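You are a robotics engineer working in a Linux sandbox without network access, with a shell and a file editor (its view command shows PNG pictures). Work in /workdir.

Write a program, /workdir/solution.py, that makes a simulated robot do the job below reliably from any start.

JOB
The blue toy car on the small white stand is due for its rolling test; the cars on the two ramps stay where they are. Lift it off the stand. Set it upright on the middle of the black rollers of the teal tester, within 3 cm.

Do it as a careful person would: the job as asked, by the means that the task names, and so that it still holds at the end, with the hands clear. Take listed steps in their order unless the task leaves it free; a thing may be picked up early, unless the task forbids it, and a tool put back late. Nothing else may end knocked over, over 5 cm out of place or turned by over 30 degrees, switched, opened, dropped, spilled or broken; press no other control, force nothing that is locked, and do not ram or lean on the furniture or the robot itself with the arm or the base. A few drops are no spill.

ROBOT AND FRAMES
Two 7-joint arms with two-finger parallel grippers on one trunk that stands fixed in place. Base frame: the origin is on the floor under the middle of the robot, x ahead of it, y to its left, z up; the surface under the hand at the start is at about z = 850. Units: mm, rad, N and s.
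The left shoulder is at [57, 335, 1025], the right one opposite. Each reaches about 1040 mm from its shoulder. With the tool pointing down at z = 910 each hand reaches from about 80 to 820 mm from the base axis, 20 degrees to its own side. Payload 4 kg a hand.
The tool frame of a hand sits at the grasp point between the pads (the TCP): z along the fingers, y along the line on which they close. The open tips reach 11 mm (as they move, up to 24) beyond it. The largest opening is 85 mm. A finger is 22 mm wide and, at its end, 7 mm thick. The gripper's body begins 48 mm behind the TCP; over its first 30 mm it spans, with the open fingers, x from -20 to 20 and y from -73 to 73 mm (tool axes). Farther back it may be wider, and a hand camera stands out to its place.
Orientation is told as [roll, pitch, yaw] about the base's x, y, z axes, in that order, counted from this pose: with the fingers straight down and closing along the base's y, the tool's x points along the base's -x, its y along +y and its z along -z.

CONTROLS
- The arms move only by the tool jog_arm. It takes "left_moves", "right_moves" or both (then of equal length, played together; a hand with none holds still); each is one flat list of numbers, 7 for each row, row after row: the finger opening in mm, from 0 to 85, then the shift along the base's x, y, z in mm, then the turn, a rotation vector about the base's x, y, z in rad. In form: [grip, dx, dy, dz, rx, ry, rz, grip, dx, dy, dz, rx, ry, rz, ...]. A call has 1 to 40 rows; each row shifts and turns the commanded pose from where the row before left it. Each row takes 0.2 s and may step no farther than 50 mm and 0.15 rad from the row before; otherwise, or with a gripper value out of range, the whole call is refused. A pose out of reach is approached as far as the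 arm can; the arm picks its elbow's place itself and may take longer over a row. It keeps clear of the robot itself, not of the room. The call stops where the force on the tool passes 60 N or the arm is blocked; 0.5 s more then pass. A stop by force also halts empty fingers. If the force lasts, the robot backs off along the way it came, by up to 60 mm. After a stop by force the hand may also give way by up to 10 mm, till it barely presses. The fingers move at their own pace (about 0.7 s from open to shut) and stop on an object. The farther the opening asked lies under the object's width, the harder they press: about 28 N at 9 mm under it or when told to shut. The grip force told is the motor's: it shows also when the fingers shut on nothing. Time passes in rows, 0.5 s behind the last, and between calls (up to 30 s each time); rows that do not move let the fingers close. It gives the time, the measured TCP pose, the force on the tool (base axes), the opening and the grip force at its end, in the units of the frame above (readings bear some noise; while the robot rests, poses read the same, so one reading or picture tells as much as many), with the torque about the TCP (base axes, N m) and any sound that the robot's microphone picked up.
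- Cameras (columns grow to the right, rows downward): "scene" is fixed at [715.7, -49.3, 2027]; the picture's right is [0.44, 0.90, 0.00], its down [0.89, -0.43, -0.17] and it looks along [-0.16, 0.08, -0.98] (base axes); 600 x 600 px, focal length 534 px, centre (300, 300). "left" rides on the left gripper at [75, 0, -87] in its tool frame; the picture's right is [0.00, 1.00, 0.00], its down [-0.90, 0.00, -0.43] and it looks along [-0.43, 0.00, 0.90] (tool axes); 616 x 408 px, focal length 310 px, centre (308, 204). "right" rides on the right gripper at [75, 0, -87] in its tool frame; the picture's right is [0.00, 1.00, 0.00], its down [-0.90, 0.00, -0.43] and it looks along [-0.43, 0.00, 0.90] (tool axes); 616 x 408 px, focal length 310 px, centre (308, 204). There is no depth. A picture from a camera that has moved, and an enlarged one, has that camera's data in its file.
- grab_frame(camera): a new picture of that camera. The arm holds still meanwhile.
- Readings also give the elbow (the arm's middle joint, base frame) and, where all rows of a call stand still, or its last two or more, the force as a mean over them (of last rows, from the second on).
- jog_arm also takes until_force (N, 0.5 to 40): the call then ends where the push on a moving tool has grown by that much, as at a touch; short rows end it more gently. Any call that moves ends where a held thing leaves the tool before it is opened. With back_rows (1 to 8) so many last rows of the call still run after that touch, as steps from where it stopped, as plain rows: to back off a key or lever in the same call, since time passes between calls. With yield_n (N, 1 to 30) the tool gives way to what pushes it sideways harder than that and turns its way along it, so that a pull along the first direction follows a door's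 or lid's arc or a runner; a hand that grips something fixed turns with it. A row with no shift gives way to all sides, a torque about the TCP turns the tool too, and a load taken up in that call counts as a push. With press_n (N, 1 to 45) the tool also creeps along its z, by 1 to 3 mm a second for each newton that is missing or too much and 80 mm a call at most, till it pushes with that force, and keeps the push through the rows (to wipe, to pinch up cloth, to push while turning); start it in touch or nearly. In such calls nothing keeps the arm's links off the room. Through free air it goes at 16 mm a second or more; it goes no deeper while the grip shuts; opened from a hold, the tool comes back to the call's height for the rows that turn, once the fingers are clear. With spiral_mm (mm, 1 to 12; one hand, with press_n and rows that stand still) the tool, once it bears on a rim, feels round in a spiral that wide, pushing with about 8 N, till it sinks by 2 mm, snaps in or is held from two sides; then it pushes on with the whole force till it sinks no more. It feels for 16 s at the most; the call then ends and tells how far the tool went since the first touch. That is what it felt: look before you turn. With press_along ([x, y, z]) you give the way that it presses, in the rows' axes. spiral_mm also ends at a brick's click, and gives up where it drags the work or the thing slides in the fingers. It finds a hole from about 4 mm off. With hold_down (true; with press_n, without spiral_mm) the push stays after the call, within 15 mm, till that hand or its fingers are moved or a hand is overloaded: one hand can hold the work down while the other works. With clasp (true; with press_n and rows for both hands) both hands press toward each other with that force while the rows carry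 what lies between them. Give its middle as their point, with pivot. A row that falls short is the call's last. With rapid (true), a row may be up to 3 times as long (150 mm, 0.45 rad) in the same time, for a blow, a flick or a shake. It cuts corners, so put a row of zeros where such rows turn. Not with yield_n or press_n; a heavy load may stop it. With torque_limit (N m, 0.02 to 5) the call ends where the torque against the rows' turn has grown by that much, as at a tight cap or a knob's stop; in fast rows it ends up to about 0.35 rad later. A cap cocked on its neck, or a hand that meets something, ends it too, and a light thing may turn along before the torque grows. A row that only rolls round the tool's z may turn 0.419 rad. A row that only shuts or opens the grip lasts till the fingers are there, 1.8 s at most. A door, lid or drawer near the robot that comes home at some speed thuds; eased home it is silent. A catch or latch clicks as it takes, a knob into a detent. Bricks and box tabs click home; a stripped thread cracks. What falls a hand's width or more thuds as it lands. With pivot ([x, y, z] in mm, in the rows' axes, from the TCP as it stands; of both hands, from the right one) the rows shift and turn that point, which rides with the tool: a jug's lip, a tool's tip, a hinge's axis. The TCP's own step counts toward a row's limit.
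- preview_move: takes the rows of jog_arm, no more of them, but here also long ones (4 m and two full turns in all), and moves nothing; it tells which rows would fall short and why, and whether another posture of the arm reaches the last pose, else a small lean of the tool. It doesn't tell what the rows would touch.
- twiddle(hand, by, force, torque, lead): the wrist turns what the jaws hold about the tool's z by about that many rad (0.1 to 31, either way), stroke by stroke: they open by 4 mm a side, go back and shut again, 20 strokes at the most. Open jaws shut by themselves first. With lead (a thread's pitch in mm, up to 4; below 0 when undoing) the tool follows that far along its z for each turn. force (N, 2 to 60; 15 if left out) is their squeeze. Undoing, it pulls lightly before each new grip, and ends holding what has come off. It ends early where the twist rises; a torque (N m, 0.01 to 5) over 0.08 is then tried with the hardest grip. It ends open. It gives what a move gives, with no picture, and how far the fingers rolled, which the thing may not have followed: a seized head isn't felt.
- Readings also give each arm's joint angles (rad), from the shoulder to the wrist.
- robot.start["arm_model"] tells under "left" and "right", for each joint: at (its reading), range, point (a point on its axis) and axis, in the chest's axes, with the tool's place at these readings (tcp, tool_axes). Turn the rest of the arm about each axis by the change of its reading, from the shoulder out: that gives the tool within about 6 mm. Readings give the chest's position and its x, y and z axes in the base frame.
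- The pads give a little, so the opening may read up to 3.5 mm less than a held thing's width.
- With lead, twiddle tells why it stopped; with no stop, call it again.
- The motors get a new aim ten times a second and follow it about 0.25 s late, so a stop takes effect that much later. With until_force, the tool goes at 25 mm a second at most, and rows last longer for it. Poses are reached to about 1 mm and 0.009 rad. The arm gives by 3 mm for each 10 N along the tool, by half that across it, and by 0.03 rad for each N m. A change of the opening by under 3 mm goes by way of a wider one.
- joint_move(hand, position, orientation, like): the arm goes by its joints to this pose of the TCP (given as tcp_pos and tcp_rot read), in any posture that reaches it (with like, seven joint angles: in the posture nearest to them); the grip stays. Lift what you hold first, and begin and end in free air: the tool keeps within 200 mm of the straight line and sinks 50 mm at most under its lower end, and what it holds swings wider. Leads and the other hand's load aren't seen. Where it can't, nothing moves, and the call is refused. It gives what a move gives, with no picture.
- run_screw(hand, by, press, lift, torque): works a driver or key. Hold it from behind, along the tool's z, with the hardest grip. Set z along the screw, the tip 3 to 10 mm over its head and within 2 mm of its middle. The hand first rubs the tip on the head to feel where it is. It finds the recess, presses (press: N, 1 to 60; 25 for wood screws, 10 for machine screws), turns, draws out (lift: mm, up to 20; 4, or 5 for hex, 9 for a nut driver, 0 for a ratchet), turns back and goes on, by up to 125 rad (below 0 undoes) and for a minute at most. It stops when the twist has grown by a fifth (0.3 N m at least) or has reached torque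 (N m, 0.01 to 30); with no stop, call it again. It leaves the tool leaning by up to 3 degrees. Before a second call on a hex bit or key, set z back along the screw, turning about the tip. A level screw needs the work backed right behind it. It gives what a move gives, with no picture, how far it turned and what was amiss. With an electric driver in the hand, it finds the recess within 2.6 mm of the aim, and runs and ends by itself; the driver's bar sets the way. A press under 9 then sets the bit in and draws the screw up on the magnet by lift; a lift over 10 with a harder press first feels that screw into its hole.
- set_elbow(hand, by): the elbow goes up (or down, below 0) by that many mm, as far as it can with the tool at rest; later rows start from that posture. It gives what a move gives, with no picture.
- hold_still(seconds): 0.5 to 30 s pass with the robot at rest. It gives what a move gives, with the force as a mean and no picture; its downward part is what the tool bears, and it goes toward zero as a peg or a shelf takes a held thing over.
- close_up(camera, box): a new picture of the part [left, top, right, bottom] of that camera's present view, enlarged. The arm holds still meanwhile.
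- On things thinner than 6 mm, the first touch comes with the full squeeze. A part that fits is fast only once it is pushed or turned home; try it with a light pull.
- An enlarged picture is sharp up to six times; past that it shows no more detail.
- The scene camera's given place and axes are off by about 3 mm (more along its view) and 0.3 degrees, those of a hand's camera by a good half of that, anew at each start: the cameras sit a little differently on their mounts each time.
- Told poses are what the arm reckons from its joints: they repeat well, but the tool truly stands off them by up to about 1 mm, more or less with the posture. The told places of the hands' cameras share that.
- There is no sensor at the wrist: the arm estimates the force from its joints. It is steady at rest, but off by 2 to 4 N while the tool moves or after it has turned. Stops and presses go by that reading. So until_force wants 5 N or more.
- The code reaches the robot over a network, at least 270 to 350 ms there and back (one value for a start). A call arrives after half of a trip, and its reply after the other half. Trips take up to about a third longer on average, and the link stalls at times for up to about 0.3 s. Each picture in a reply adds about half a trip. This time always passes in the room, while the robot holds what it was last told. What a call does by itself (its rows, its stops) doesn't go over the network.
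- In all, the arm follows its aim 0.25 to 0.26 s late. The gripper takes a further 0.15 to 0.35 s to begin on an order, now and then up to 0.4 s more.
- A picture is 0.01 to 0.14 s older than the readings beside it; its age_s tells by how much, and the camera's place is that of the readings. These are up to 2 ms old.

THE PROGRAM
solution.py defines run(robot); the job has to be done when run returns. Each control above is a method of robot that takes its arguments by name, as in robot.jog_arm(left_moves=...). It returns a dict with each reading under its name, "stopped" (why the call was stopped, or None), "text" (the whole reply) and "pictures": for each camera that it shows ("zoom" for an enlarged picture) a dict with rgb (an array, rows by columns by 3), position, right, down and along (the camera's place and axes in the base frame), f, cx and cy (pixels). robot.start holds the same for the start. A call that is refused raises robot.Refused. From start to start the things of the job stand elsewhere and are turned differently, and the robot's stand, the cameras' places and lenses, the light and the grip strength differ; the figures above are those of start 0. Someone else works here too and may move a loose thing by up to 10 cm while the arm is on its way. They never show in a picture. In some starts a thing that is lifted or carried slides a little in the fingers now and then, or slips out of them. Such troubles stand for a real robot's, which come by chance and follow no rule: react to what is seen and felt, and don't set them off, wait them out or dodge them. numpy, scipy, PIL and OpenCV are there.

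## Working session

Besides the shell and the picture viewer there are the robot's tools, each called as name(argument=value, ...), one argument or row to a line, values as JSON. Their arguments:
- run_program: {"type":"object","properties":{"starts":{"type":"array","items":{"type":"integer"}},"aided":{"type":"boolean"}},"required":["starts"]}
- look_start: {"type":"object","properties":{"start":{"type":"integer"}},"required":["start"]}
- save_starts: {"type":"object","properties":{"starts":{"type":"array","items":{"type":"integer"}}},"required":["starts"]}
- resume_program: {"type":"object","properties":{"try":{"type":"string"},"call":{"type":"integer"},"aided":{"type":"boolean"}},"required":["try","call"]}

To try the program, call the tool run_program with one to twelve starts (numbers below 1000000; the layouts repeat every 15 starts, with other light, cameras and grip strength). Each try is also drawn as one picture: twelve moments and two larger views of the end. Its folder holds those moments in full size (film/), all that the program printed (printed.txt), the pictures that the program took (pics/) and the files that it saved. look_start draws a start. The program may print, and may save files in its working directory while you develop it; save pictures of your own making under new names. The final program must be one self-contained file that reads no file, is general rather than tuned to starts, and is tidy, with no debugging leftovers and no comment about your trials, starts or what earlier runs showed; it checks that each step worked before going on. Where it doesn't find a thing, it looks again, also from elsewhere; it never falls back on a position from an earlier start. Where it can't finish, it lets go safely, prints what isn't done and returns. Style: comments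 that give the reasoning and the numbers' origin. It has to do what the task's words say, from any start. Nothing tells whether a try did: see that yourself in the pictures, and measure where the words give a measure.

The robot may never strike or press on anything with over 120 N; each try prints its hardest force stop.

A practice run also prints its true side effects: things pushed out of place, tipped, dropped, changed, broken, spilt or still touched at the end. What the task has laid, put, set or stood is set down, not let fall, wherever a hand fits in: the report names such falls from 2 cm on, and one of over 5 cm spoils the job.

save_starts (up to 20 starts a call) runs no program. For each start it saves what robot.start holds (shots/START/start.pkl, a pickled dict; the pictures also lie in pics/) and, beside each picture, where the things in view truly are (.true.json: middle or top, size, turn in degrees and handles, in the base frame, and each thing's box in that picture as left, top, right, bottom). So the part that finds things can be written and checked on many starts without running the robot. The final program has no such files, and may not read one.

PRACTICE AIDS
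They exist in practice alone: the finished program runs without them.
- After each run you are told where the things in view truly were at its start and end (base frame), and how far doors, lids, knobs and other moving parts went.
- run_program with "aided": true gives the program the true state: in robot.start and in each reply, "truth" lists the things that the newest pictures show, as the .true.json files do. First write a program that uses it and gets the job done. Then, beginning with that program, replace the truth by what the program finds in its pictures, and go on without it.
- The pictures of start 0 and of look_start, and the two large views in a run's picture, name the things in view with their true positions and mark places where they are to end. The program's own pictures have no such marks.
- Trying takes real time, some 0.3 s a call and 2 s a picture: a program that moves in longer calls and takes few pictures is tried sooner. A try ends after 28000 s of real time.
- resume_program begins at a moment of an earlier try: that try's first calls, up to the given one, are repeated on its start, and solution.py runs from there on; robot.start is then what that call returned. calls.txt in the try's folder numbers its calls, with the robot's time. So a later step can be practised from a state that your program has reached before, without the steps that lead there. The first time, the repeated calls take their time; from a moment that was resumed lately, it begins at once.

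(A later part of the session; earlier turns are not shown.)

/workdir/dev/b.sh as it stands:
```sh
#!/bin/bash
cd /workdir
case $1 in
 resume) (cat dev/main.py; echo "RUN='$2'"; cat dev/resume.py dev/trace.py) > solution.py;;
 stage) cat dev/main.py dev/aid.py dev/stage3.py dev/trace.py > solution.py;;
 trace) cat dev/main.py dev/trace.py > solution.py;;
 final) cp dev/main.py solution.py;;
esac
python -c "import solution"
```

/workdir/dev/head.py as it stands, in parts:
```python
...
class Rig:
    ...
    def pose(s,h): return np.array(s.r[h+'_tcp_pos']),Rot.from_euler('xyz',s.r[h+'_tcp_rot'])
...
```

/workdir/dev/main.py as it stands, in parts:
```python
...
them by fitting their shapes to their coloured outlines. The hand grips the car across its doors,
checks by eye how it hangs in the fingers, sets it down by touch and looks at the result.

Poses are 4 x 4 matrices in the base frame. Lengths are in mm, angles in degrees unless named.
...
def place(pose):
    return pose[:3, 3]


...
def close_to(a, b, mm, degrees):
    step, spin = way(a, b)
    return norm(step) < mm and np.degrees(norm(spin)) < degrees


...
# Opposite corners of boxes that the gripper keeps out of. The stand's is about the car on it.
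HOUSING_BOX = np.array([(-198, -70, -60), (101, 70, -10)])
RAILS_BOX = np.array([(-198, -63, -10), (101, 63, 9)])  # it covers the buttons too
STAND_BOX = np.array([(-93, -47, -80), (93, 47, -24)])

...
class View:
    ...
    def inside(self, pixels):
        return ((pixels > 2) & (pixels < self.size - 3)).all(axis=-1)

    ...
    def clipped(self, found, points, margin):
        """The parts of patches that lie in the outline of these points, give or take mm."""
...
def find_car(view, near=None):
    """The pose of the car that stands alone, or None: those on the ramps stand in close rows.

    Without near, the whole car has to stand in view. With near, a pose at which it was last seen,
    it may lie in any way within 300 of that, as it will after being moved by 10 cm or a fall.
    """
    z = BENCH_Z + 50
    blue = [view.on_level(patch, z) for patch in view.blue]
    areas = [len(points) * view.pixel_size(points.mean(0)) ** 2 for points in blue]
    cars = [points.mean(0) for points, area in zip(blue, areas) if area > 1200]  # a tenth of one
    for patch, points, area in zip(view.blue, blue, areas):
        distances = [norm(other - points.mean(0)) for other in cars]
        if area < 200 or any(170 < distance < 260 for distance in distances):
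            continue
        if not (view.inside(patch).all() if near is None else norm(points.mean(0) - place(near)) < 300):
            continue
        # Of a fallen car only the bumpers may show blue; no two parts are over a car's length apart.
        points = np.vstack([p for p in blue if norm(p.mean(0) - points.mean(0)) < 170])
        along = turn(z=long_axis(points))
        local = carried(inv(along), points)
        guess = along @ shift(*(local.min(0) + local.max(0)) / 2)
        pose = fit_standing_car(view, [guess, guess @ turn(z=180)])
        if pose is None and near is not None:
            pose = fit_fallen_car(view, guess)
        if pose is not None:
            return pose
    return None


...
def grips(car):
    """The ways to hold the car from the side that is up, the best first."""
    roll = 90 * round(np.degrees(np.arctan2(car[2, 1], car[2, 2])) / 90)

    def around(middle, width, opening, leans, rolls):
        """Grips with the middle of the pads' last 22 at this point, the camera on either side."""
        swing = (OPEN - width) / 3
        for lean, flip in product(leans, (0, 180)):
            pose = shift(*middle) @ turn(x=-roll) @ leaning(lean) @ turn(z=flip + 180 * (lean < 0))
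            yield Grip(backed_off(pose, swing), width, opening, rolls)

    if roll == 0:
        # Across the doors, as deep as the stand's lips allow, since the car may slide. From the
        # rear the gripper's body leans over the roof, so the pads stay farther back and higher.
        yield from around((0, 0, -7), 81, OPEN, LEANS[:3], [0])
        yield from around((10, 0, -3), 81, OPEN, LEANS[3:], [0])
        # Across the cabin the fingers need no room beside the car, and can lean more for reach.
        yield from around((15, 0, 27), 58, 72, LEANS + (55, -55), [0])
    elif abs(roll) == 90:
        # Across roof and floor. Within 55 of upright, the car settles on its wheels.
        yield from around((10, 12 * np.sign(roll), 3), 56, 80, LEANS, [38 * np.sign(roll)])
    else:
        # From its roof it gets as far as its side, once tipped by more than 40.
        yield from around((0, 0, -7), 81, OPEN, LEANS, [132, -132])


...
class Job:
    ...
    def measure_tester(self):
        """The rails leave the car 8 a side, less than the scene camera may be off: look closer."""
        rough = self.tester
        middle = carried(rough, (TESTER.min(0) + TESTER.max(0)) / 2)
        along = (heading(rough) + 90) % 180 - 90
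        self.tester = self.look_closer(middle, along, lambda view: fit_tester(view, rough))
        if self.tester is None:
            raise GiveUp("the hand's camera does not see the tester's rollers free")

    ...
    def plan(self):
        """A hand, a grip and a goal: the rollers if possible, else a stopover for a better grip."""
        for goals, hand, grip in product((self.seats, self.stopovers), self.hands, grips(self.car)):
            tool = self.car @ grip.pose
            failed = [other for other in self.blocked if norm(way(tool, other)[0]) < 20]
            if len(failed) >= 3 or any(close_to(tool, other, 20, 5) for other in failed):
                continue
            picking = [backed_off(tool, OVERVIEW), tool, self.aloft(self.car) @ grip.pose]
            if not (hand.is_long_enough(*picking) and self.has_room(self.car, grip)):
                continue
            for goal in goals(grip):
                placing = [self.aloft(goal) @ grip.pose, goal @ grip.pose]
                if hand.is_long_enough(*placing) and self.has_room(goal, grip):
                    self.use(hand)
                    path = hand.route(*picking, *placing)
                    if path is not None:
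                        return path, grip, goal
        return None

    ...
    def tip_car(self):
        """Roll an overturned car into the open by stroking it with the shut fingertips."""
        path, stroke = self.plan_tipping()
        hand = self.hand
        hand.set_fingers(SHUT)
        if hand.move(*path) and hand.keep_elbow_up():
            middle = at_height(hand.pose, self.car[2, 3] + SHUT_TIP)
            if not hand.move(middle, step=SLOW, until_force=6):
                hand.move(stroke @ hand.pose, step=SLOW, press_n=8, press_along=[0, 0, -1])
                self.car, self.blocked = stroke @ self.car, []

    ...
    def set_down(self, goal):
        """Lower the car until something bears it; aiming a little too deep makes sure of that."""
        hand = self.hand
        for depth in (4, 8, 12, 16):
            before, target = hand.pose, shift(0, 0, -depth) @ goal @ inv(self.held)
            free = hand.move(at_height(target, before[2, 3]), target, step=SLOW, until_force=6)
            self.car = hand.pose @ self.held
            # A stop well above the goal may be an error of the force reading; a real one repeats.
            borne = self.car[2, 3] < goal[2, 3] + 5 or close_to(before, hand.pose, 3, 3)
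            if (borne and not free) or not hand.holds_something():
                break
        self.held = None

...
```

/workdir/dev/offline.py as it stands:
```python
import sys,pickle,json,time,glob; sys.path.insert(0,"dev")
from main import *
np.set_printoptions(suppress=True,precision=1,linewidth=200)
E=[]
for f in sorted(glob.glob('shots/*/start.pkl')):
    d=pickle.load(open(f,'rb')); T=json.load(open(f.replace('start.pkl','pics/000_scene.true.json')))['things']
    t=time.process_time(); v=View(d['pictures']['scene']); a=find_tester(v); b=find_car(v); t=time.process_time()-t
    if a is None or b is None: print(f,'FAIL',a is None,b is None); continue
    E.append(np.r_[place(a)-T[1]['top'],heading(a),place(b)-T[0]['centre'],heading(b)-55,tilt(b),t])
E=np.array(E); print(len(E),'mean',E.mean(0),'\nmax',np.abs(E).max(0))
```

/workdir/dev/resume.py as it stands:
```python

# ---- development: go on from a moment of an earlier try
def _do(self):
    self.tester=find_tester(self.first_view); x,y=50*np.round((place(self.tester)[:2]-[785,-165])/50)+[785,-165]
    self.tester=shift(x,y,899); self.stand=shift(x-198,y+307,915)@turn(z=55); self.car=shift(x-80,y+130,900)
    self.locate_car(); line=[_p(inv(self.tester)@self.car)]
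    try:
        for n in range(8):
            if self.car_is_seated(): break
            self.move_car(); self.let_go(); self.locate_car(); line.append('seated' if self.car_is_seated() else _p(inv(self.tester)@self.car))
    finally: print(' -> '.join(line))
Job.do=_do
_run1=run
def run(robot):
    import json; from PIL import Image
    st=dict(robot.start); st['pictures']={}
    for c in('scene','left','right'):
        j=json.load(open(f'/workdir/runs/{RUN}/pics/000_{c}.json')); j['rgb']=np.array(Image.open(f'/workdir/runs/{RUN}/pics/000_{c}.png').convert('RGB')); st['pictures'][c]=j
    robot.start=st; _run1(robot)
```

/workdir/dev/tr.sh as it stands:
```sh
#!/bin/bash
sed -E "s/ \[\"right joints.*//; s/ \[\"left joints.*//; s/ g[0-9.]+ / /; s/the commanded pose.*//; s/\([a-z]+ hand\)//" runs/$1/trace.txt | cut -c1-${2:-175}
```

run_program(
  starts=[48,49,50,51],
  aided=true,
)

```text
start 48: the program ran to its end; ended at 605 s after 358 calls; force stops 0; side effects: car was dropped, not set down; picture: runs/026_start48/film.png
truly, at the start (base frame, mm): toy car middle [637.0, 142.0, 915.0], turned -35.0 degrees; tester rollers top [835.0, -165.0, 899.0], turned -90.0 degrees; front right wheel middle [579.0, 123.0, 897.0], turned to 0.0 degrees (shut 0.0, open 360.0); direction switch middle [666.0, -315.0, 1039.0], slid to -5.0 (shut -5.0, open 5.0); car roof middle [647.0, 156.0, 941.0], turned -35.0 degrees; roof screw middle [651.0, 162.0, 942.0], turned -35.0 degrees; rear right wheel middle [636.0, 205.0, 897.0], turned to 0.0 degrees (shut 0.0, open 360.0); spare screw middle [580.0, -288.0, 859.0], turned -55.0 degrees; front left wheel middle [639.0, 81.0, 897.0], turned to 0.0 degrees (shut 0.0, open 360.0); parts tray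 middle [582.0, -300.0, 862.0], turned -92.0 degrees; spare screw middle [580.0, -306.0, 858.0], turned -130.0 degrees; cordless screwdriver middle [685.0, -315.0, 975.0], turned -90.0 degrees; spare screw middle [594.0, -288.0, 858.0], turned 15.0 degrees; car roof middle [610.0, -66.0, 853.0], turned -80.0 degrees; stop button middle [669.0, -195.0, 887.0], slid to -0.0 (shut 0.0, open 3.0); start button middle [669.0, -135.0, 887.0], slid to -0.0 (shut 0.0, open 3.0)
truly, at the end (base frame, mm): toy car middle [925.0, 187.0, 885.0], turned -64.0 degrees; tester rollers top [835.0, -165.0, 899.0], turned -90.0 degrees; start button middle [669.0, -135.0, 887.0], slid to -0.0 (shut 0.0, open 3.0); car roof middle [610.0, -66.0, 853.0], turned -80.0 degrees; first test roller middle [772.0, -165.0, 894.0], turned to 2.6 degrees (shut 0.0, open 360.0); stop button middle [669.0, -195.0, 887.0], slid to -0.0 (shut 0.0, open 3.0); second test roller middle [799.0, -165.0, 894.0], turned to -2.8 degrees (shut 0.0, open 360.0); direction switch middle [666.0, -315.0, 1039.0], slid to -5.0 (shut -5.0, open 5.0); third test roller middle [872.0, -165.0, 894.0], turned to 3.9 degrees (shut 0.0, open 360.0); cordless screwdriver middle [685.0, -315.0, 975.0], turned -90.0 degrees; fourth test roller middle [899.0, -165.0, 894.0], turned to -3.5 degrees (shut 0.0, open 360.0); front left wheel middle [897.0, 133.0, 867.0], turned to 63.2 degrees (shut 0.0, open 360.0); bonnet screw middle [895.0, 173.0, 893.0], turned -64.0 degrees; front right wheel middle [864.0, 199.0, 867.0], turned to 310.1 degrees (shut 0.0, open 360.0); car roof middle [482.0, 711.0, 933.0], turned -90.0 degrees; parts tray middle [582.0, -300.0, 862.0], turned -92.0 degrees
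truly, parts that move: front right wheel turns from 0 (shut) to 360 (open) degrees: 0 at the start, 0 to 776.5 on the way, 310.1 at the end; direction switch slides from -5 (shut) to 5 (open) mm: -5 at the start, -5 to -5 on the way, -5 at the end; rear right wheel turns from 0 (shut) to 360 (open) degrees: 0 at the start, -539.7 to 45.4 on the way, -539.7 at the end; front left wheel turns from 0 (shut) to 360 (open) degrees: 0 at the start, 0 to 482.1 on the way, 63.2 at the end; stop button slides from 0 (shut) to 3 (open) mm: -0 at the start, -0 to -0 on the way, -0 at the end; start button slides from 0 (shut) to 3 (open) mm: -0 at the start, -0 to -0 on the way, -0 at the end; first test roller turns from 0 (shut) to 360 (open) degrees: 0 at the start, 0 to 2.6 on the way, 2.6 at the end; second test roller turns from 0 (shut) to 360 (open) degrees: 0 at the start, -2.8 to 0 on the way, -2.8 at the end
0.72 w0 -127,215,-15 h32 t0 > ok
0.25 w0 -66,144,-11 h10 t116 > -83,239,-15 h9 t0 > -83,241,-13 h8 t0 > ok
0.10 w0 -59,185,-11 h19 t116 > -137,202,-13 h40 t0 > -134,198,-14 h50 t0 > ok
0.79 w3 ok
0.09 w0 -38,205,-11 h35 t116 > -147,195,-13 h47 t0 > ok
0.09 w0 -53,136,-19 h-13 t174 > -102,161,-11 h168 t116 ERR6/180 > -98,164,-11 h-13 t116 > -156,169,-14 h-44 t0 > -96,180,-14 h0 t0 > ok
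0.26 w0 -88,257,-17 h54 t158 > 92,353,-15 h26 t0
Not done: the car is not set on the rollers (neither hand finds a way to grip or move the car).

start 49: the program ran to its end; ended at 462 s after 265 calls; force stops 0; side effects: none; picture: runs/026_start49/film.png
truly, at the start (base frame, mm): toy car middle [637.0, 192.0, 915.0], turned -35.0 degrees; tester rollers top [835.0, -115.0, 899.0], turned -90.0 degrees; front right wheel middle [579.0, 173.0, 897.0], turned to 0.0 degrees (shut 0.0, open 360.0); bonnet screw middle [618.0, 165.0, 923.0], turned -35.0 degrees; car roof middle [647.0, 206.0, 941.0], turned -35.0 degrees; roof screw middle [651.0, 212.0, 942.0], turned -35.0 degrees; rear right wheel middle [636.0, 255.0, 897.0], turned to 0.0 degrees (shut 0.0, open 360.0); car roof middle [451.0, 15.0, 853.0], turned -80.0 degrees; front left wheel middle [639.0, 131.0, 897.0], turned to 0.0 degrees (shut 0.0, open 360.0); direction switch middle [666.0, -265.0, 1039.0], slid to -5.0 (shut -5.0, open 5.0); rear left wheel middle [696.0, 213.0, 897.0], turned to 0.0 degrees (shut 0.0, open 360.0); spare screw middle [570.0, -226.0, 858.0], turned 10.0 degrees; spare screw middle [580.0, -238.0, 859.0], turned -55.0 degrees; spare screw middle [589.0, -225.0, 858.0], turned -70.0 degrees; parts tray middle [582.0, -250.0, 862.0], turned -92.0 degrees; spare screw middle [580.0, -256.0, 858.0], turned -130.0 degrees
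truly, at the end (base frame, mm): toy car middle [835.0, -115.0, 934.0], turned -90.0 degrees; bonnet screw middle [802.0, -115.0, 942.0], turned -90.0 degrees; car roof middle [852.0, -115.0, 961.0], turned -90.0 degrees; roof screw middle [859.0, -115.0, 961.0], turned -90.0 degrees; front left wheel middle [786.0, -152.0, 916.0], turned to 270.7 degrees (shut 0.0, open 360.0); front right wheel middle [786.0, -79.0, 916.0], turned to 255.8 degrees (shut 0.0, open 360.0); direction switch middle [666.0, -265.0, 1039.0], slid to -5.0 (shut -5.0, open 5.0); first test roller middle [772.0, -115.0, 894.0], turned to -2.1 degrees (shut 0.0, open 360.0); second test roller middle [799.0, -115.0, 894.0], turned to 1.2 degrees (shut 0.0, open 360.0); cordless screwdriver middle [685.0, -265.0, 975.0], turned -90.0 degrees; stop button middle [669.0, -145.0, 887.0], slid to -0.0 (shut 0.0, open 3.0); start button middle [669.0, -85.0, 887.0], slid to -0.0 (shut 0.0, open 3.0); rear right wheel middle [886.0, -79.0, 916.0], turned to 94.3 degrees (shut 0.0, open 360.0); third test roller middle [872.0, -115.0, 894.0], turned to -0.3 degrees (shut 0.0, open 360.0); fourth test roller middle [899.0, -115.0, 894.0], turned to -4.9 degrees (shut 0.0, open 360.0); parts tray middle [582.0, -250.0, 862.0], turned -92.0 degrees
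truly, parts that move: front right wheel turns from 0 (shut) to 360 (open) degrees: 0 at the start, -402.3 to 294.7 on the way, 255.8 at the end; rear right wheel turns from 0 (shut) to 360 (open) degrees: 0 at the start, -46 to 177.1 on the way, 94.3 at the end; front left wheel turns from 0 (shut) to 360 (open) degrees: 0 at the start, -43.1 to 270.7 on the way, 270.7 at the end; direction switch slides from -5 (shut) to 5 (open) mm: -5 at the start, -5 to -5 on the way, -5 at the end; rear left wheel turns from 0 (shut) to 360 (open) degrees: 0 at the start, 0 to 307 on the way, 15.5 at the end; start button slides from 0 (shut) to 3 (open) mm: -0 at the start, -0 to -0 on the way, -0 at the end; stop button slides from 0 (shut) to 3 (open) mm: -0 at the start, -0 to -0 on the way, -0 at the end; first test roller turns from 0 (shut) to 360 (open) degrees: 0 at the start, -4.5 to 1.1 on the way, -2.1 at the end
0.69 w58 -83,4,33 h-2 t10 ERR7/2 > ok
0.10 w0 -109,269,-14 h46 t0 > ok
0.23 w0 -88,156,-7 h41 t90 > -146,199,-13 h36 t0 > ok
0.79 w57 -33,30,41 h1 t6 > ok
0.62 w0 -51,197,-11 h35 t116 > -137,135,-13 h-20 t3 > ok
0.29 w0 -118,188,-15 h35 t0 > ok
0.63 w58 -5,39,41 h6 t3 > ok

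start 50: the program ran to its end; ended at 340 s after 203 calls; force stops 0; side effects: none; picture: runs/026_start50/film.png
truly, at the start (base frame, mm): toy car middle [587.0, 142.0, 915.0], turned -35.0 degrees; tester rollers top [785.0, -165.0, 899.0], turned -90.0 degrees; front right wheel middle [529.0, 123.0, 897.0], turned to 0.0 degrees (shut 0.0, open 360.0); bonnet screw middle [568.0, 115.0, 923.0], turned -35.0 degrees; car roof middle [597.0, 156.0, 941.0], turned -35.0 degrees; roof screw middle [601.0, 162.0, 942.0], turned -35.0 degrees; direction switch middle [615.0, -315.0, 1039.0], slid to -5.0 (shut -5.0, open 5.0); front left wheel middle [589.0, 81.0, 897.0], turned to 0.0 degrees (shut 0.0, open 360.0); rear right wheel middle [586.0, 205.0, 897.0], turned to 0.0 degrees (shut 0.0, open 360.0); car roof middle [528.0, -36.0, 853.0], turned -80.0 degrees; spare screw middle [520.0, -276.0, 858.0], turned 10.0 degrees; cordless screwdriver middle [635.0, -315.0, 975.0], turned -90.0 degrees; spare screw middle [530.0, -288.0, 859.0], turned -55.0 degrees; spare screw middle [539.0, -275.0, 858.0], turned -70.0 degrees; parts tray middle [532.0, -300.0, 862.0], turned -92.0 degrees; spare screw middle [530.0, -306.0, 858.0], turned -130.0 degrees
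truly, at the end (base frame, mm): toy car middle [785.0, -166.0, 934.0], turned -90.0 degrees; bonnet screw middle [752.0, -166.0, 942.0], turned -90.0 degrees; car roof middle [802.0, -166.0, 961.0], turned -90.0 degrees; roof screw middle [809.0, -166.0, 961.0], turned -90.0 degrees; front right wheel middle [736.0, -129.0, 916.0], turned to -1063.8 degrees (shut 0.0, open 360.0); front left wheel middle [736.0, -202.0, 916.0], turned to -5573.2 degrees (shut 0.0, open 360.0); first test roller middle [722.0, -165.0, 894.0], turned to 19.9 degrees (shut 0.0, open 360.0); second test roller middle [749.0, -165.0, 894.0], turned to -3.0 degrees (shut 0.0, open 360.0); cordless screwdriver middle [635.0, -315.0, 975.0], turned -90.0 degrees; start button middle [619.0, -135.0, 887.0], slid to -0.0 (shut 0.0, open 3.0); stop button middle [619.0, -195.0, 887.0], slid to -0.0 (shut 0.0, open 3.0); rear right wheel middle [836.0, -129.0, 916.0], turned to -916.2 degrees (shut 0.0, open 360.0); third test roller middle [822.0, -165.0, 894.0], turned to 5.7 degrees (shut 0.0, open 360.0); fourth test roller middle [849.0, -165.0, 894.0], turned to -1.0 degrees (shut 0.0, open 360.0); spare screw middle [544.0, -288.0, 858.0], turned 15.0 degrees; spare screw middle [530.0, -288.0, 859.0], turned -55.0 degrees
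truly, parts that move: front right wheel turns from 0 (shut) to 360 (open) degrees: 0 at the start, -1311.3 to 0 on the way, -1063.8 at the end; direction switch slides from -5 (shut) to 5 (open) mm: -5 at the start, -5 to -5 on the way, -5 at the end; front left wheel turns from 0 (shut) to 360 (open) degrees: 0 at the start, -5809.1 to 5.8 on the way, -5573.2 at the end; rear right wheel turns from 0 (shut) to 360 (open) degrees: 0 at the start, -934.5 to 0 on the way, -916.2 at the end; stop button slides from 0 (shut) to 3 (open) mm: -0 at the start, -0 to -0 on the way, -0 at the end; start button slides from 0 (shut) to 3 (open) mm: -0 at the start, -0 to -0 on the way, -0 at the end; first test roller turns from 0 (shut) to 360 (open) degrees: 0 at the start, 0 to 19.9 on the way, 19.9 at the end; second test roller turns from 0 (shut) to 360 (open) degrees: 0 at the start, -3 to 0 on the way, -3 at the end
0.76 w58 -64,2,34 h4 t3 > ok
0.68 w57 ok
0.65 w0 104,140,-14 h2 t0 > ok
0.66 w58 -32,31,37 h-0 t6 > ok
0.08 w81 -126,199,-15 h36 t0 > ok
0.17 w0 -131,239,-16 h37 t0 > ok
0.70 w57 -4,5,42 h3 t9 > ok

start 51: the program ran to its end; ended at 580 s after 340 calls; force stops 0; side effects: none; picture: runs/026_start51/film.png
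truly, at the start (base frame, mm): toy car middle [587.0, 142.0, 915.0], turned -35.0 degrees; tester rollers top [785.0, -165.0, 899.0], turned -90.0 degrees; car roof middle [597.0, 156.0, 941.0], turned -35.0 degrees; roof screw middle [601.0, 162.0, 942.0], turned -35.0 degrees; bonnet screw middle [568.0, 115.0, 923.0], turned -35.0 degrees; front right wheel middle [529.0, 123.0, 897.0], turned to 0.0 degrees (shut 0.0, open 360.0); direction switch middle [616.0, -315.0, 1039.0], slid to -5.0 (shut -5.0, open 5.0); rear right wheel middle [586.0, 205.0, 897.0], turned to 0.0 degrees (shut 0.0, open 360.0); front left wheel middle [589.0, 81.0, 897.0], turned to 0.0 degrees (shut 0.0, open 360.0); cordless screwdriver middle [635.0, -315.0, 975.0], turned -90.0 degrees; spare screw middle [520.0, -276.0, 858.0], turned 10.0 degrees; spare screw middle [530.0, -288.0, 859.0], turned -55.0 degrees; spare screw middle [539.0, -275.0, 858.0], turned -70.0 degrees; rear left wheel middle [646.0, 163.0, 897.0], turned to 0.0 degrees (shut 0.0, open 360.0); parts tray middle [532.0, -300.0, 862.0], turned -92.0 degrees; spare screw middle [530.0, -306.0, 858.0], turned -130.0 degrees
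truly, at the end (base frame, mm): toy car middle [932.0, -168.0, 908.0], turned -91.0 degrees; tester rollers top [785.0, -165.0, 899.0], turned -90.0 degrees; bonnet screw middle [906.0, -167.0, 930.0], turned -91.0 degrees; front left wheel middle [879.0, -204.0, 914.0], turned to -368.9 degrees (shut 0.0, open 360.0); third test roller middle [822.0, -165.0, 894.0], turned to 15.1 degrees (shut 0.0, open 360.0); front right wheel middle [881.0, -130.0, 914.0], turned to -349.6 degrees (shut 0.0, open 360.0); second test roller middle [749.0, -165.0, 894.0], turned to -63.7 degrees (shut 0.0, open 360.0); fourth test roller middle [849.0, -165.0, 894.0], turned to -241.7 degrees (shut 0.0, open 360.0); first test roller middle [722.0, -165.0, 894.0], turned to -1.0 degrees (shut 0.0, open 360.0); car roof middle [959.0, -169.0, 924.0], turned -91.0 degrees; cordless screwdriver middle [635.0, -315.0, 975.0], turned -90.0 degrees; roof screw middle [965.0, -169.0, 922.0], turned -91.0 degrees; roller tester plug middle [978.0, -272.0, 908.0], turned -90.0 degrees; stop button middle [619.0, -195.0, 887.0], slid to -0.0 (shut 0.0, open 3.0); roller tester cord middle [928.0, -254.0, 858.0]; start button middle [619.0, -135.0, 887.0], slid to -0.0 (shut 0.0, open 3.0)
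truly, parts that move: front right wheel turns from 0 (shut) to 360 (open) degrees: 0 at the start, -349.6 to 223.6 on the way, -349.6 at the end; direction switch slides from -5 (shut) to 5 (open) mm: -5 at the start, -5 to -5 on the way, -5 at the end; rear right wheel turns from 0 (shut) to 360 (open) degrees: 0 at the start, -505.2 to 0 on the way, -505.2 at the end; front left wheel turns from 0 (shut) to 360 (open) degrees: 0 at the start, -368.9 to 0 on the way, -368.9 at the end; rear left wheel turns from 0 (shut) to 360 (open) degrees: 0 at the start, -1446 to 0 on the way, -1446 at the end; stop button slides from 0 (shut) to 3 (open) mm: -0 at the start, -0 to -0 on the way, -0 at the end; start button slides from 0 (shut) to 3 (open) mm: -0 at the start, -0 to -0 on the way, -0 at the end; first test roller turns from 0 (shut) to 360 (open) degrees: 0 at the start, -1 to 0.1 on the way, -1 at the end
0.82 w48 10,26,40 h37 t4 > ok
0.11 w0 -100,168,-17 h18 t158 > -56,163,-17 h7 t158 > -25,153,-17 h1 t158 > -35,196,-19 h8 t174 ERR15/16 > -111,162,-11 h137 t116 ERR7/179 > -108,165,-11 h-43 t116 > -150,156,-13 h-45 t3 > ok
0.10 w0 -135,240,-1 h57 t22 > ok
0.70 w28 34,19,40 h29 t4 > ok
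0.70 w57 ok
0.75 w62 0,33,41 h0 t4 > -2,35,40 h1 t5 > ok
0.72 w60 -2,32,40 h0 t5 > -4,37,41 h1 t4 > 141,-4,15 h-0 t26 ERR8/1
Not done: the car is not set on the rollers (neither hand finds a way to grip or move the car).
```

```bash
cd /workdir && f(){ dev/tr.sh $1 170 | sed -E 's/\(1 is at the shoulder\)//; s/would fall short//; s/ e[0-9]+ q\[[^]]*\]//' | grep -v "hand :" | tac | awk '{print} /DROP/{exit}' | tac; }; f 026_start48 | sed -n '16,48p' | grep -v locate_car; echo; f 026_start51 | sed -n '18,64p'
```

```text
335 578.4 r [659.4, 34.3, 1089.9] [0.003, -0.264, 0.545] F[0.5, -1.3, 0.1] w85.3 
336 truth [([746.0, 94.0, 880.0], 234.0, 158)]
  PLAN right w81 z[ 0.5  -0.    0.87] x[-0.87 -0.    0.5 ] legs3 goal [738.6, 11.9, 898.6] h-0.0 t132.0
338 583.7 r [665.5, -19.1, 994.7] [0.002, -0.907, 0.941] F[0.2, -1.8, 0.6] w85.3 
339 truth [([746.0, 94.0, 880.0], 234.0, 158)]
340 586.9 r [718.6, 54.7, 920.8] [-0.005, -0.909, 0.948] F[-0.4, -1.0, 1.5] w85.3 
341 truth [([746.0, 94.0, 880.0], 234.0, 158)]
342 591.1 r [742.0, 88.7, 889.0] [-0.005, -0.909, 0.954] F[1.1, 0.4, -0.8] w85.3 
343 593.0 r [742.8, 88.7, 889.8] [0.0, -0.906, 0.951] F[0.6, 1.2, 1.1] w81.3 
344 594.6 r [742.3, 88.6, 976.9] [-0.002, -0.906, 0.953] F[-0.2, 0.6, 1.0] w81.5 
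345 595.8 r [743.0, 85.7, 976.0] [0.052, -0.909, 0.881] F[1.7, 0.1, 0.4] w0.0 ['stopped in row 2 : the held thing left the to
346 598.2 r [667.0, -18.2, 1074.8] [0.051, -0.908, 0.882] F[-0.5, 1.3, -1.0] w0.0 
347 600.2 r [666.5, -18.1, 1075.3] [0.052, -0.907, 0.881] F[0.2, 1.0, 0.1] w85.3 
348 truth [([925.0, 187.0, 885.0], 26.0, 0)]
349 truth [([925.0, 187.0, 885.0], 26.0, 0)]
  PLAN none

301 truth [([785.0, -131.0, 937.0], 0.0, 5)]
  locate_car:  [783.8, -132.7, 940.0] h0.3 t4.7
  PLAN right w81 z[ 0.5   0.   -0.87] x[-0.87  0.   -0.5 ] legs1 goal [786.2, -165.6, 934.2] h0.0 t0.1
303 528.7 r [699.1, -145.2, 1081.1] [0.096, -0.515, -0.051] F[0.0, -2.0, -0.9] w85.1 
304 truth [([785.0, -131.0, 937.0], 0.0, 5)]
  locate_car:  [783.6, -132.9, 940.0] h0.5 t4.9
305 531.6 r [759.4, -137.3, 978.0] [0.09, -0.501, -0.038] F[0.3, -1.4, 1.3] w85.1 
306 truth [([785.0, -131.0, 937.0], 0.0, 5)]
  locate_car:  [785.2, -132.9, 939.0] h0.4 t5.0
307 535.7 r [784.5, -133.1, 933.6] [0.1, -0.525, -0.043] F[-0.9, -1.1, -1.3] w85.1 
308 537.8 r [784.3, -133.2, 934.1] [0.1, -0.525, -0.043] F[-0.7, -0.7, -0.3] w81.2 
309 539.9 r [785.3, -133.4, 972.6] [0.106, -0.529, -0.045] F[0.0, 0.4, 5.3] w56.8 
310 541.5 r [785.4, -133.6, 972.6] [0.107, -0.53, -0.047] F[1.9, 0.9, 0.0] w56.8 ["stopped in row 4 : the force on the tool c
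311 543.1 r [784.4, -132.5, 972.5] [0.096, -0.526, -0.042] F[0.5, 0.7, -0.4] w56.8 ["stopped in row 4 : the force on the tool
312 544.5 r [783.5, -131.6, 972.6] [0.096, -0.515, -0.042] F[1.8, 0.9, 0.7] w70.8 
313 547.1 r [698.7, -144.5, 1119.5] [0.098, -0.517, -0.042] F[0.1, 0.3, -1.6] w70.8 
314 548.6 r [698.8, -144.4, 1119.2] [0.098, -0.515, -0.042] F[-0.6, 0.3, -0.3] w84.7 
315 truth [([783.0, -127.0, 938.0], 1.0, 4)]
  locate_car:  [782.0, -128.2, 940.2] h1.4 t4.1
  PLAN right w81 z[ 0.5   0.   -0.87] x[-0.87  0.   -0.5 ] legs1 goal [786.2, -165.6, 934.2] h0.0 t0.1
317 551.0 r [697.3, -140.8, 1081.8] [0.077, -0.522, -0.014] F[0.2, -0.6, -0.2] w84.7 
318 truth [([783.0, -127.0, 938.0], 1.0, 4)]
  locate_car:  [781.4, -128.6, 940.1] h1.4 t3.8
319 553.9 r [757.0, -132.7, 979.5] [0.072, -0.501, -0.016] F[0.0, -0.1, 1.0] w84.7 
320 truth [([783.0, -127.0, 938.0], 1.0, 4)]
  locate_car:  [782.5, -128.6, 939.3] h1.2 t4.2
321 557.9 r [782.7, -130.2, 934.3] [0.088, -0.531, -0.025] F[0.5, 1.6, -0.2] w84.7 
322 559.6 r [782.5, -130.2, 934.7] [0.089, -0.531, -0.025] F[0.6, 1.1, 1.6] w81.2 
323 560.8 r [782.3, -129.5, 967.6] [0.088, -0.529, -0.025] F[-1.0, 1.9, -2.0] w81.2 
324 truth [([783.0, -126.0, 971.0], 1.0, 4)]
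  locate_held_car:  [783.5, -128.5, 972.6] h1.2 t4.5 held [-3.7  0.  -3.8]
325 563.2 r [785.4, -168.8, 971.2] [-0.009, -0.532, 0.007] F[-0.1, 0.9, 3.5] w71.9 
326 564.8 r [786.5, -168.3, 976.1] [-0.017, -0.541, 0.01] F[-0.1, -0.7, 6.1] w65.6 ["stopped in row 4 : the force on the tool
327 566.3 r [784.9, -170.6, 978.5] [-0.017, -0.529, 0.014] F[1.5, -1.4, 3.0] w63.6 ["stopped in row 4 : the force on the tool
328 567.7 r [784.4, -165.0, 980.6] [-0.007, -0.529, 0.0] F[1.0, -1.2, 1.4] w57.6 ["stopped in row 3 : the force on the tool c
329 569.4 r [785.5, -168.1, 981.0] [0.01, -0.536, 0.002] F[-0.3, 0.0, -0.7] w57.6 ["stopped in row 4 : the force on the tool 
330 570.8 r [785.8, -169.3, 981.1] [0.01, -0.536, 0.002] F[-1.0, 0.1, 0.8] w72.4 
331 573.2 r [698.4, -171.1, 1127.7] [0.013, -0.538, 0.002] F[-0.1, 0.8, 0.3] w72.4 
332 574.7 r [698.6, -171.2, 1127.4] [0.012, -0.536, -0.007] F[-0.5, -0.7, 0.7] w85.1 
333 truth [([932.0, -168.0, 908.0], -1.0, 27)]
334 truth [([932.0, -168.0, 908.0], -1.0, 27)]
339 579.5 r [799.6, -192.4, 1090.5] [-0.006, -0.38, 0.195] F[-0.5, 0.3, -0.9] w85.1 
340 truth [([932.0, -168.0, 908.0], -1.0, 27)]
  locate_car:  [927.9, -170.2, 914.2] h-0.4 t26.4
  PLAN none
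```

```bash
cd /workdir && sed -i 's/LEANS + (55, -55), \[0\])/LEANS + (55, -55, 70, -70), [0])/' dev/main.py && grep -n "70, -70" dev/main.py; tail -1 runs/026_start48/calls.txt; tail -1 runs/026_start51/calls.txt; dev/b.sh resume 026_start48
```

```text
628:        yield from around((15, 0, 27), 58, 72, LEANS + (55, -55, 70, -70), [0])
358 605.1 s preview_move
340 579.8 s grab_frame
```

```bash
cd /workdir && dev/tr.sh 026_start48 200 | tail -11; sed -i 's/self.car=shift(x-80,y+130,900)/self.car=shift(x+20,y+160,900)/' dev/resume.py; dev/b.sh resume 026_start48
```

```text
350 right hand would fall short: row 3 (row 3: joint 7 at its end (1 is at the shoulder); short by 189.0 mm and 0.0 rad; no clear posture reaches the last
351 right hand would fall short: row 3 (row 3: joint 7 at its end (1 is at the shoulder); short by 190.0 mm and 0.0 rad; no clear posture reaches the last
352 right hand would fall short: row 1, 2, 3 (row 1: joint 7 at its end (1 is at the shoulder); short by 13.0 mm and 1.833 rad; no clear posture reaches t
353 right hand would fall short: row 3 (row 3: joint 7 at its end (1 is at the shoulder); short by 121.0 mm and 0.0 rad; no clear posture reaches the last
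354 right hand would fall short: row 3 (row 3: joint 7 at its end (1 is at the shoulder); short by 121.0 mm and 0.0 rad; no clear posture reaches the last
355 right hand would fall short: row 1, 2, 3 (row 1: joint 7 at its end (1 is at the shoulder); short by 13.0 mm and 1.833 rad; no clear posture reaches t
356 right hand would fall short: row 3 (row 3: joint 7 at its end (1 is at the shoulder); short by 43.0 mm and 0.0 rad; no clear posture reaches the last 
357 right hand would fall short: row 3 (row 3: joint 7 at its end (1 is at the shoulder); short by 43.0 mm and 0.0 rad; no clear posture reaches the last 
358 right hand would fall short: row 1, 2, 3 (row 1: joint 7 at its end (1 is at the shoulder); short by 13.0 mm and 1.833 rad; no clear posture reaches t
  locate_car:  [929.0, 185.3, 883.7] h26.3 t0.0
  PLAN none
```

resume_program(
  try="026_start48",
  call=349,
)

```text
start 48: the program ran to its end; ended at 652 s after 34 calls; force stops 0; side effects: none; picture: runs/027_start48/film.png
truly, at the start (base frame, mm): toy car middle [637.0, 142.0, 915.0], turned -35.0 degrees; tester rollers top [835.0, -165.0, 899.0], turned -90.0 degrees; front right wheel middle [579.0, 123.0, 897.0], turned to 0.0 degrees (shut 0.0, open 360.0); direction switch middle [666.0, -315.0, 1039.0], slid to -5.0 (shut -5.0, open 5.0); car roof middle [647.0, 156.0, 941.0], turned -35.0 degrees; roof screw middle [651.0, 162.0, 942.0], turned -35.0 degrees; rear right wheel middle [636.0, 205.0, 897.0], turned to 0.0 degrees (shut 0.0, open 360.0); spare screw middle [580.0, -288.0, 859.0], turned -55.0 degrees; front left wheel middle [639.0, 81.0, 897.0], turned to 0.0 degrees (shut 0.0, open 360.0); parts tray middle [582.0, -300.0, 862.0], turned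 -92.0 degrees; spare screw middle [580.0, -306.0, 858.0], turned -130.0 degrees; cordless screwdriver middle [685.0, -315.0, 975.0], turned -90.0 degrees; spare screw middle [594.0, -288.0, 858.0], turned 15.0 degrees; car roof middle [610.0, -66.0, 853.0], turned -80.0 degrees; stop button middle [669.0, -195.0, 887.0], slid to -0.0 (shut 0.0, open 3.0); start button middle [669.0, -135.0, 887.0], slid to -0.0 (shut 0.0, open 3.0)
truly, at the end (base frame, mm): toy car middle [835.0, -167.0, 934.0], turned -90.0 degrees; bonnet screw middle [802.0, -167.0, 942.0], turned -90.0 degrees; stop button middle [669.0, -195.0, 887.0], slid to -0.0 (shut 0.0, open 3.0); start button middle [669.0, -135.0, 887.0], slid to -0.0 (shut 0.0, open 3.0); direction switch middle [666.0, -315.0, 1039.0], slid to -5.0 (shut -5.0, open 5.0); front left wheel middle [786.0, -204.0, 916.0], turned to 94.5 degrees (shut 0.0, open 360.0); front right wheel middle [786.0, -130.0, 916.0], turned to 337.3 degrees (shut 0.0, open 360.0); cordless screwdriver middle [685.0, -315.0, 975.0], turned -90.0 degrees; first test roller middle [772.0, -165.0, 894.0], turned to 2.3 degrees (shut 0.0, open 360.0); second test roller middle [799.0, -165.0, 894.0], turned to -2.8 degrees (shut 0.0, open 360.0); car roof middle [853.0, -167.0, 961.0], turned -90.0 degrees; roof screw middle [859.0, -167.0, 961.0], turned -90.0 degrees; car roof middle [610.0, -66.0, 853.0], turned -80.0 degrees; spare screw middle [589.0, -275.0, 858.0], turned -70.0 degrees; spare screw middle [594.0, -288.0, 858.0], turned 15.0 degrees; third test roller middle [872.0, -165.0, 894.0], turned to 3.7 degrees (shut 0.0, open 360.0)
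truly, parts that move: front right wheel turns from 0 (shut) to 360 (open) degrees: 0 at the start, 0 to 776.5 on the way, 337.3 at the end; direction switch slides from -5 (shut) to 5 (open) mm: -5 at the start, -5 to -5 on the way, -5 at the end; rear right wheel turns from 0 (shut) to 360 (open) degrees: 0 at the start, -580.1 to 45.4 on the way, -580.1 at the end; front left wheel turns from 0 (shut) to 360 (open) degrees: 0 at the start, 0 to 482.1 on the way, 94.5 at the end; stop button slides from 0 (shut) to 3 (open) mm: -0 at the start, -0 to -0 on the way, -0 at the end; start button slides from 0 (shut) to 3 (open) mm: -0 at the start, -0 to -0 on the way, -0 at the end; first test roller turns from 0 (shut) to 360 (open) degrees: 0 at the start, 0 to 2.6 on the way, 2.3 at the end; second test roller turns from 0 (shut) to 360 (open) degrees: 0 at the start, -2.8 to 0 on the way, -2.8 at the end
[94.0, 350.2, -15.1] h26.3 t0.0 -> seated
```

```bash
cd /workdir && sed -i 's/self.car=shift(x+20,y+160,900)/self.car=shift(x+20,y+100,900)/' dev/resume.py; dev/b.sh resume 026_start51; awk 'length>100{print FILENAME":"FNR": "$0}' dev/main.py; python -m pyflakes dev/main.py 2>&1 | head
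```

```text
dev/main.py:349:     """Draw the car at a pose: how many pixels it covers, and which share shows each colour right."""
dev/main.py:424:         if not (view.inside(patch).all() if near is None else norm(points.mean(0) - place(near)) < 300):
dev/main.py:426:         # Of a fallen car only the bumpers may show blue; no two parts are over a car's length apart.
dev/main.py:748:         view.blue, view.yellow = (view.clipped(found, room, 4) for found in (view.blue, view.yellow))
python3.13: No module named pyflakes
```

resume_program(
  try="026_start51",
  call=334,
)

```text
start 51: the program ran to its end; ended at 582 s after 8 calls; force stops 0; side effects: none; picture: runs/028_start51/film.png
truly, at the start (base frame, mm): toy car middle [587.0, 142.0, 915.0], turned -35.0 degrees; tester rollers top [785.0, -165.0, 899.0], turned -90.0 degrees; car roof middle [597.0, 156.0, 941.0], turned -35.0 degrees; roof screw middle [601.0, 162.0, 942.0], turned -35.0 degrees; bonnet screw middle [568.0, 115.0, 923.0], turned -35.0 degrees; front right wheel middle [529.0, 123.0, 897.0], turned to 0.0 degrees (shut 0.0, open 360.0); direction switch middle [616.0, -315.0, 1039.0], slid to -5.0 (shut -5.0, open 5.0); rear right wheel middle [586.0, 205.0, 897.0], turned to 0.0 degrees (shut 0.0, open 360.0); front left wheel middle [589.0, 81.0, 897.0], turned to 0.0 degrees (shut 0.0, open 360.0); cordless screwdriver middle [635.0, -315.0, 975.0], turned -90.0 degrees; spare screw middle [520.0, -276.0, 858.0], turned 10.0 degrees; spare screw middle [530.0, -288.0, 859.0], turned -55.0 degrees; spare screw middle [539.0, -275.0, 858.0], turned -70.0 degrees; rear left wheel middle [646.0, 163.0, 897.0], turned to 0.0 degrees (shut 0.0, open 360.0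); parts tray middle [532.0, -300.0, 862.0], turned -92.0 degrees; spare screw middle [530.0, -306.0, 858.0], turned -130.0 degrees
truly, at the end (base frame, mm): toy car middle [932.0, -168.0, 908.0], turned -91.0 degrees; tester rollers top [785.0, -165.0, 899.0], turned -90.0 degrees; bonnet screw middle [906.0, -167.0, 930.0], turned -91.0 degrees; front left wheel middle [879.0, -204.0, 914.0], turned to -368.9 degrees (shut 0.0, open 360.0); third test roller middle [822.0, -165.0, 894.0], turned to 15.1 degrees (shut 0.0, open 360.0); front right wheel middle [881.0, -130.0, 914.0], turned to -349.6 degrees (shut 0.0, open 360.0); second test roller middle [749.0, -165.0, 894.0], turned to -63.7 degrees (shut 0.0, open 360.0); fourth test roller middle [849.0, -165.0, 894.0], turned to -241.7 degrees (shut 0.0, open 360.0); first test roller middle [722.0, -165.0, 894.0], turned to -1.0 degrees (shut 0.0, open 360.0); car roof middle [959.0, -169.0, 924.0], turned -91.0 degrees; roof screw middle [965.0, -169.0, 922.0], turned -91.0 degrees; roller tester plug middle [978.0, -272.0, 908.0], turned -90.0 degrees; stop button middle [619.0, -195.0, 887.0], slid to -0.0 (shut 0.0, open 3.0); roller tester cord middle [928.0, -254.0, 858.0]; start button middle [619.0, -135.0, 887.0], slid to -0.0 (shut 0.0, open 3.0); rear left wheel middle [969.0, -206.0, 869.0], turned to -1449.1 degrees (shut 0.0, open 360.0)
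truly, parts that move: front right wheel turns from 0 (shut) to 360 (open) degrees: 0 at the start, -349.6 to 223.6 on the way, -349.6 at the end; direction switch slides from -5 (shut) to 5 (open) mm: -5 at the start, -5 to -5 on the way, -5 at the end; rear right wheel turns from 0 (shut) to 360 (open) degrees: 0 at the start, -505.2 to 0 on the way, -505.2 at the end; front left wheel turns from 0 (shut) to 360 (open) degrees: 0 at the start, -368.9 to 0 on the way, -368.9 at the end; rear left wheel turns from 0 (shut) to 360 (open) degrees: 0 at the start, -1449.1 to 0 on the way, -1449.1 at the end; stop button slides from 0 (shut) to 3 (open) mm: -0 at the start, -0 to -0 on the way, -0 at the end; start button slides from 0 (shut) to 3 (open) mm: -0 at the start, -0 to -0 on the way, -0 at the end; first test roller turns from 0 (shut) to 360 (open) degrees: 0 at the start, -1 to 0.1 on the way, -1 at the end
[142.3, -5.6, 15.3] h-0.6 t26.8
Not done: the car is not set on the rollers (neither hand finds a way to grip or move the car).
```

```bash
cd /workdir && python - <<'E'
s=open('dev/main.py').read()
def rep(a,b):
    global s
    assert s.count(a)==1,(s.count(a),a)
    s=s.replace(a,b)
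rep("or close_to(before, hand.pose, 3, 3)","or hand.pose[2, 3] > before[2, 3] - 3")
rep('''checks by eye how it hangs in the fingers, sets it down by touch and looks at the result.
''','''checks by eye how it hangs in the fingers, sets it down by touch and looks at the result. A car
that was moved or has slipped out is found anew, righted if need be, and taken on from there.
''')
rep('''"""Draw the car at a pose: how many pixels it covers, and which share shows each colour right."""''',
    '''"""Draw the car at a pose: how many pixels it covers, and the share right in each colour."""''')
rep('''        distances = [norm(other - points.mean(0)) for other in cars]
        if area < 200 or any(170 < distance < 260 for distance in distances):
            continue
        if not (view.inside(patch).all() if near is None else norm(points.mean(0) - place(near)) < 300):
            continue
        # Of a fallen car only the bumpers may show blue; no two parts are over a car's length apart.
        points = np.vstack([p for p in blue if norm(p.mean(0) - points.mean(0)) < 170])
''','''        middle = points.mean(0)
        wanted = view.inside(patch).all() if near is None else norm(middle - place(near)) < 300
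        # Blue within a car's length is the same car; up to half a length more, the next in a row.
        in_a_row = any(170 < norm(other - middle) < 260 for other in cars)
        if in_a_row or not wanted or area < 200:  # from below, only a bumper may show
            continue
        points = np.vstack([p for p in blue if norm(p.mean(0) - middle) < 170])
''')
rep('''        view.blue, view.yellow = (view.clipped(found, room, 4) for found in (view.blue, view.yellow))
''','''        view.blue = view.clipped(view.blue, room, 4)
        view.yellow = view.clipped(view.yellow, room, 4)
''')
rep('''        """The rails leave the car 8 a side, less than the scene camera may be off: look closer."""
''','''        """The rails leave the car 8 a side, less than the scene camera may be off: look closer.

        The tester is screwed to the bench, so one measurement lasts.
        """
''')
rep('''        """A hand, a grip and a goal: the rollers if possible, else a stopover for a better grip."""
''','''        """Choose a hand; return its way to the car, a grip and a goal, or None.

        The goal is the rollers if possible, else a stopover for a better grip or the other hand.
        A grip that has failed is not tried again, nor a fourth one at the same place.
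        """
''')
rep('''        """Roll an overturned car into the open by stroking it with the shut fingertips."""
''','''        """Roll or slide an overturned car that no grip fits, by a stroke of the shut fingertips."""
''')
rep("HOUSING_BOX = np.array([(-198, -70, -60), (101, 70, -10)])\nRAILS_BOX = np.array([(-198, -63, -10), (101, 63, 9)])  # it covers the buttons too\n",
    "HOUSING_BOX = np.array([(-198, -70, -60), (101, 70, -10)])\nRAILS_BOX = np.array([(-198, -63, -10), (101, 63, 9)])  # buttons included; touch guards the last 2\n")
open('dev/main.py','w').write(s)
import ast
t=ast.parse(s)
names=[n.id for n in ast.walk(t) if isinstance(n,ast.Name) and isinstance(n.ctx,ast.Load)]+[n.attr for n in ast.walk(t) if isinstance(n,ast.Attribute) and isinstance(n.ctx,ast.Load)]
defs=[n.name for n in ast.walk(t) if isinstance(n,(ast.FunctionDef,ast.ClassDef))]+[n.id for n in ast.walk(t) if isinstance(n,ast.Name) and isinstance(n.ctx,ast.Store)]+[n.attr for n in ast.walk(t) if isinstance(n,ast.Attribute) and isinstance(n.ctx,ast.Store)]
print(set(defs)-set(names))
E
awk 'length>100{print FILENAME":"FNR": "$0}' dev/main.py; export OMP_NUM_THREADS=1; python dev/offline.py | tail -3; dev/b.sh final; cp dev/main.py dev/main_v6.py
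```

```text
{'run', '__init__', '_'}
20 mean [ 0.5 -2.1 -2.3 -0.1 -1.  -1.1 -3.4 -0.2  0.1  0.6] 
max [ 9.3  8.7 11.8  0.7  9.6  7.7 16.3  0.8  2.3  0.7]
```

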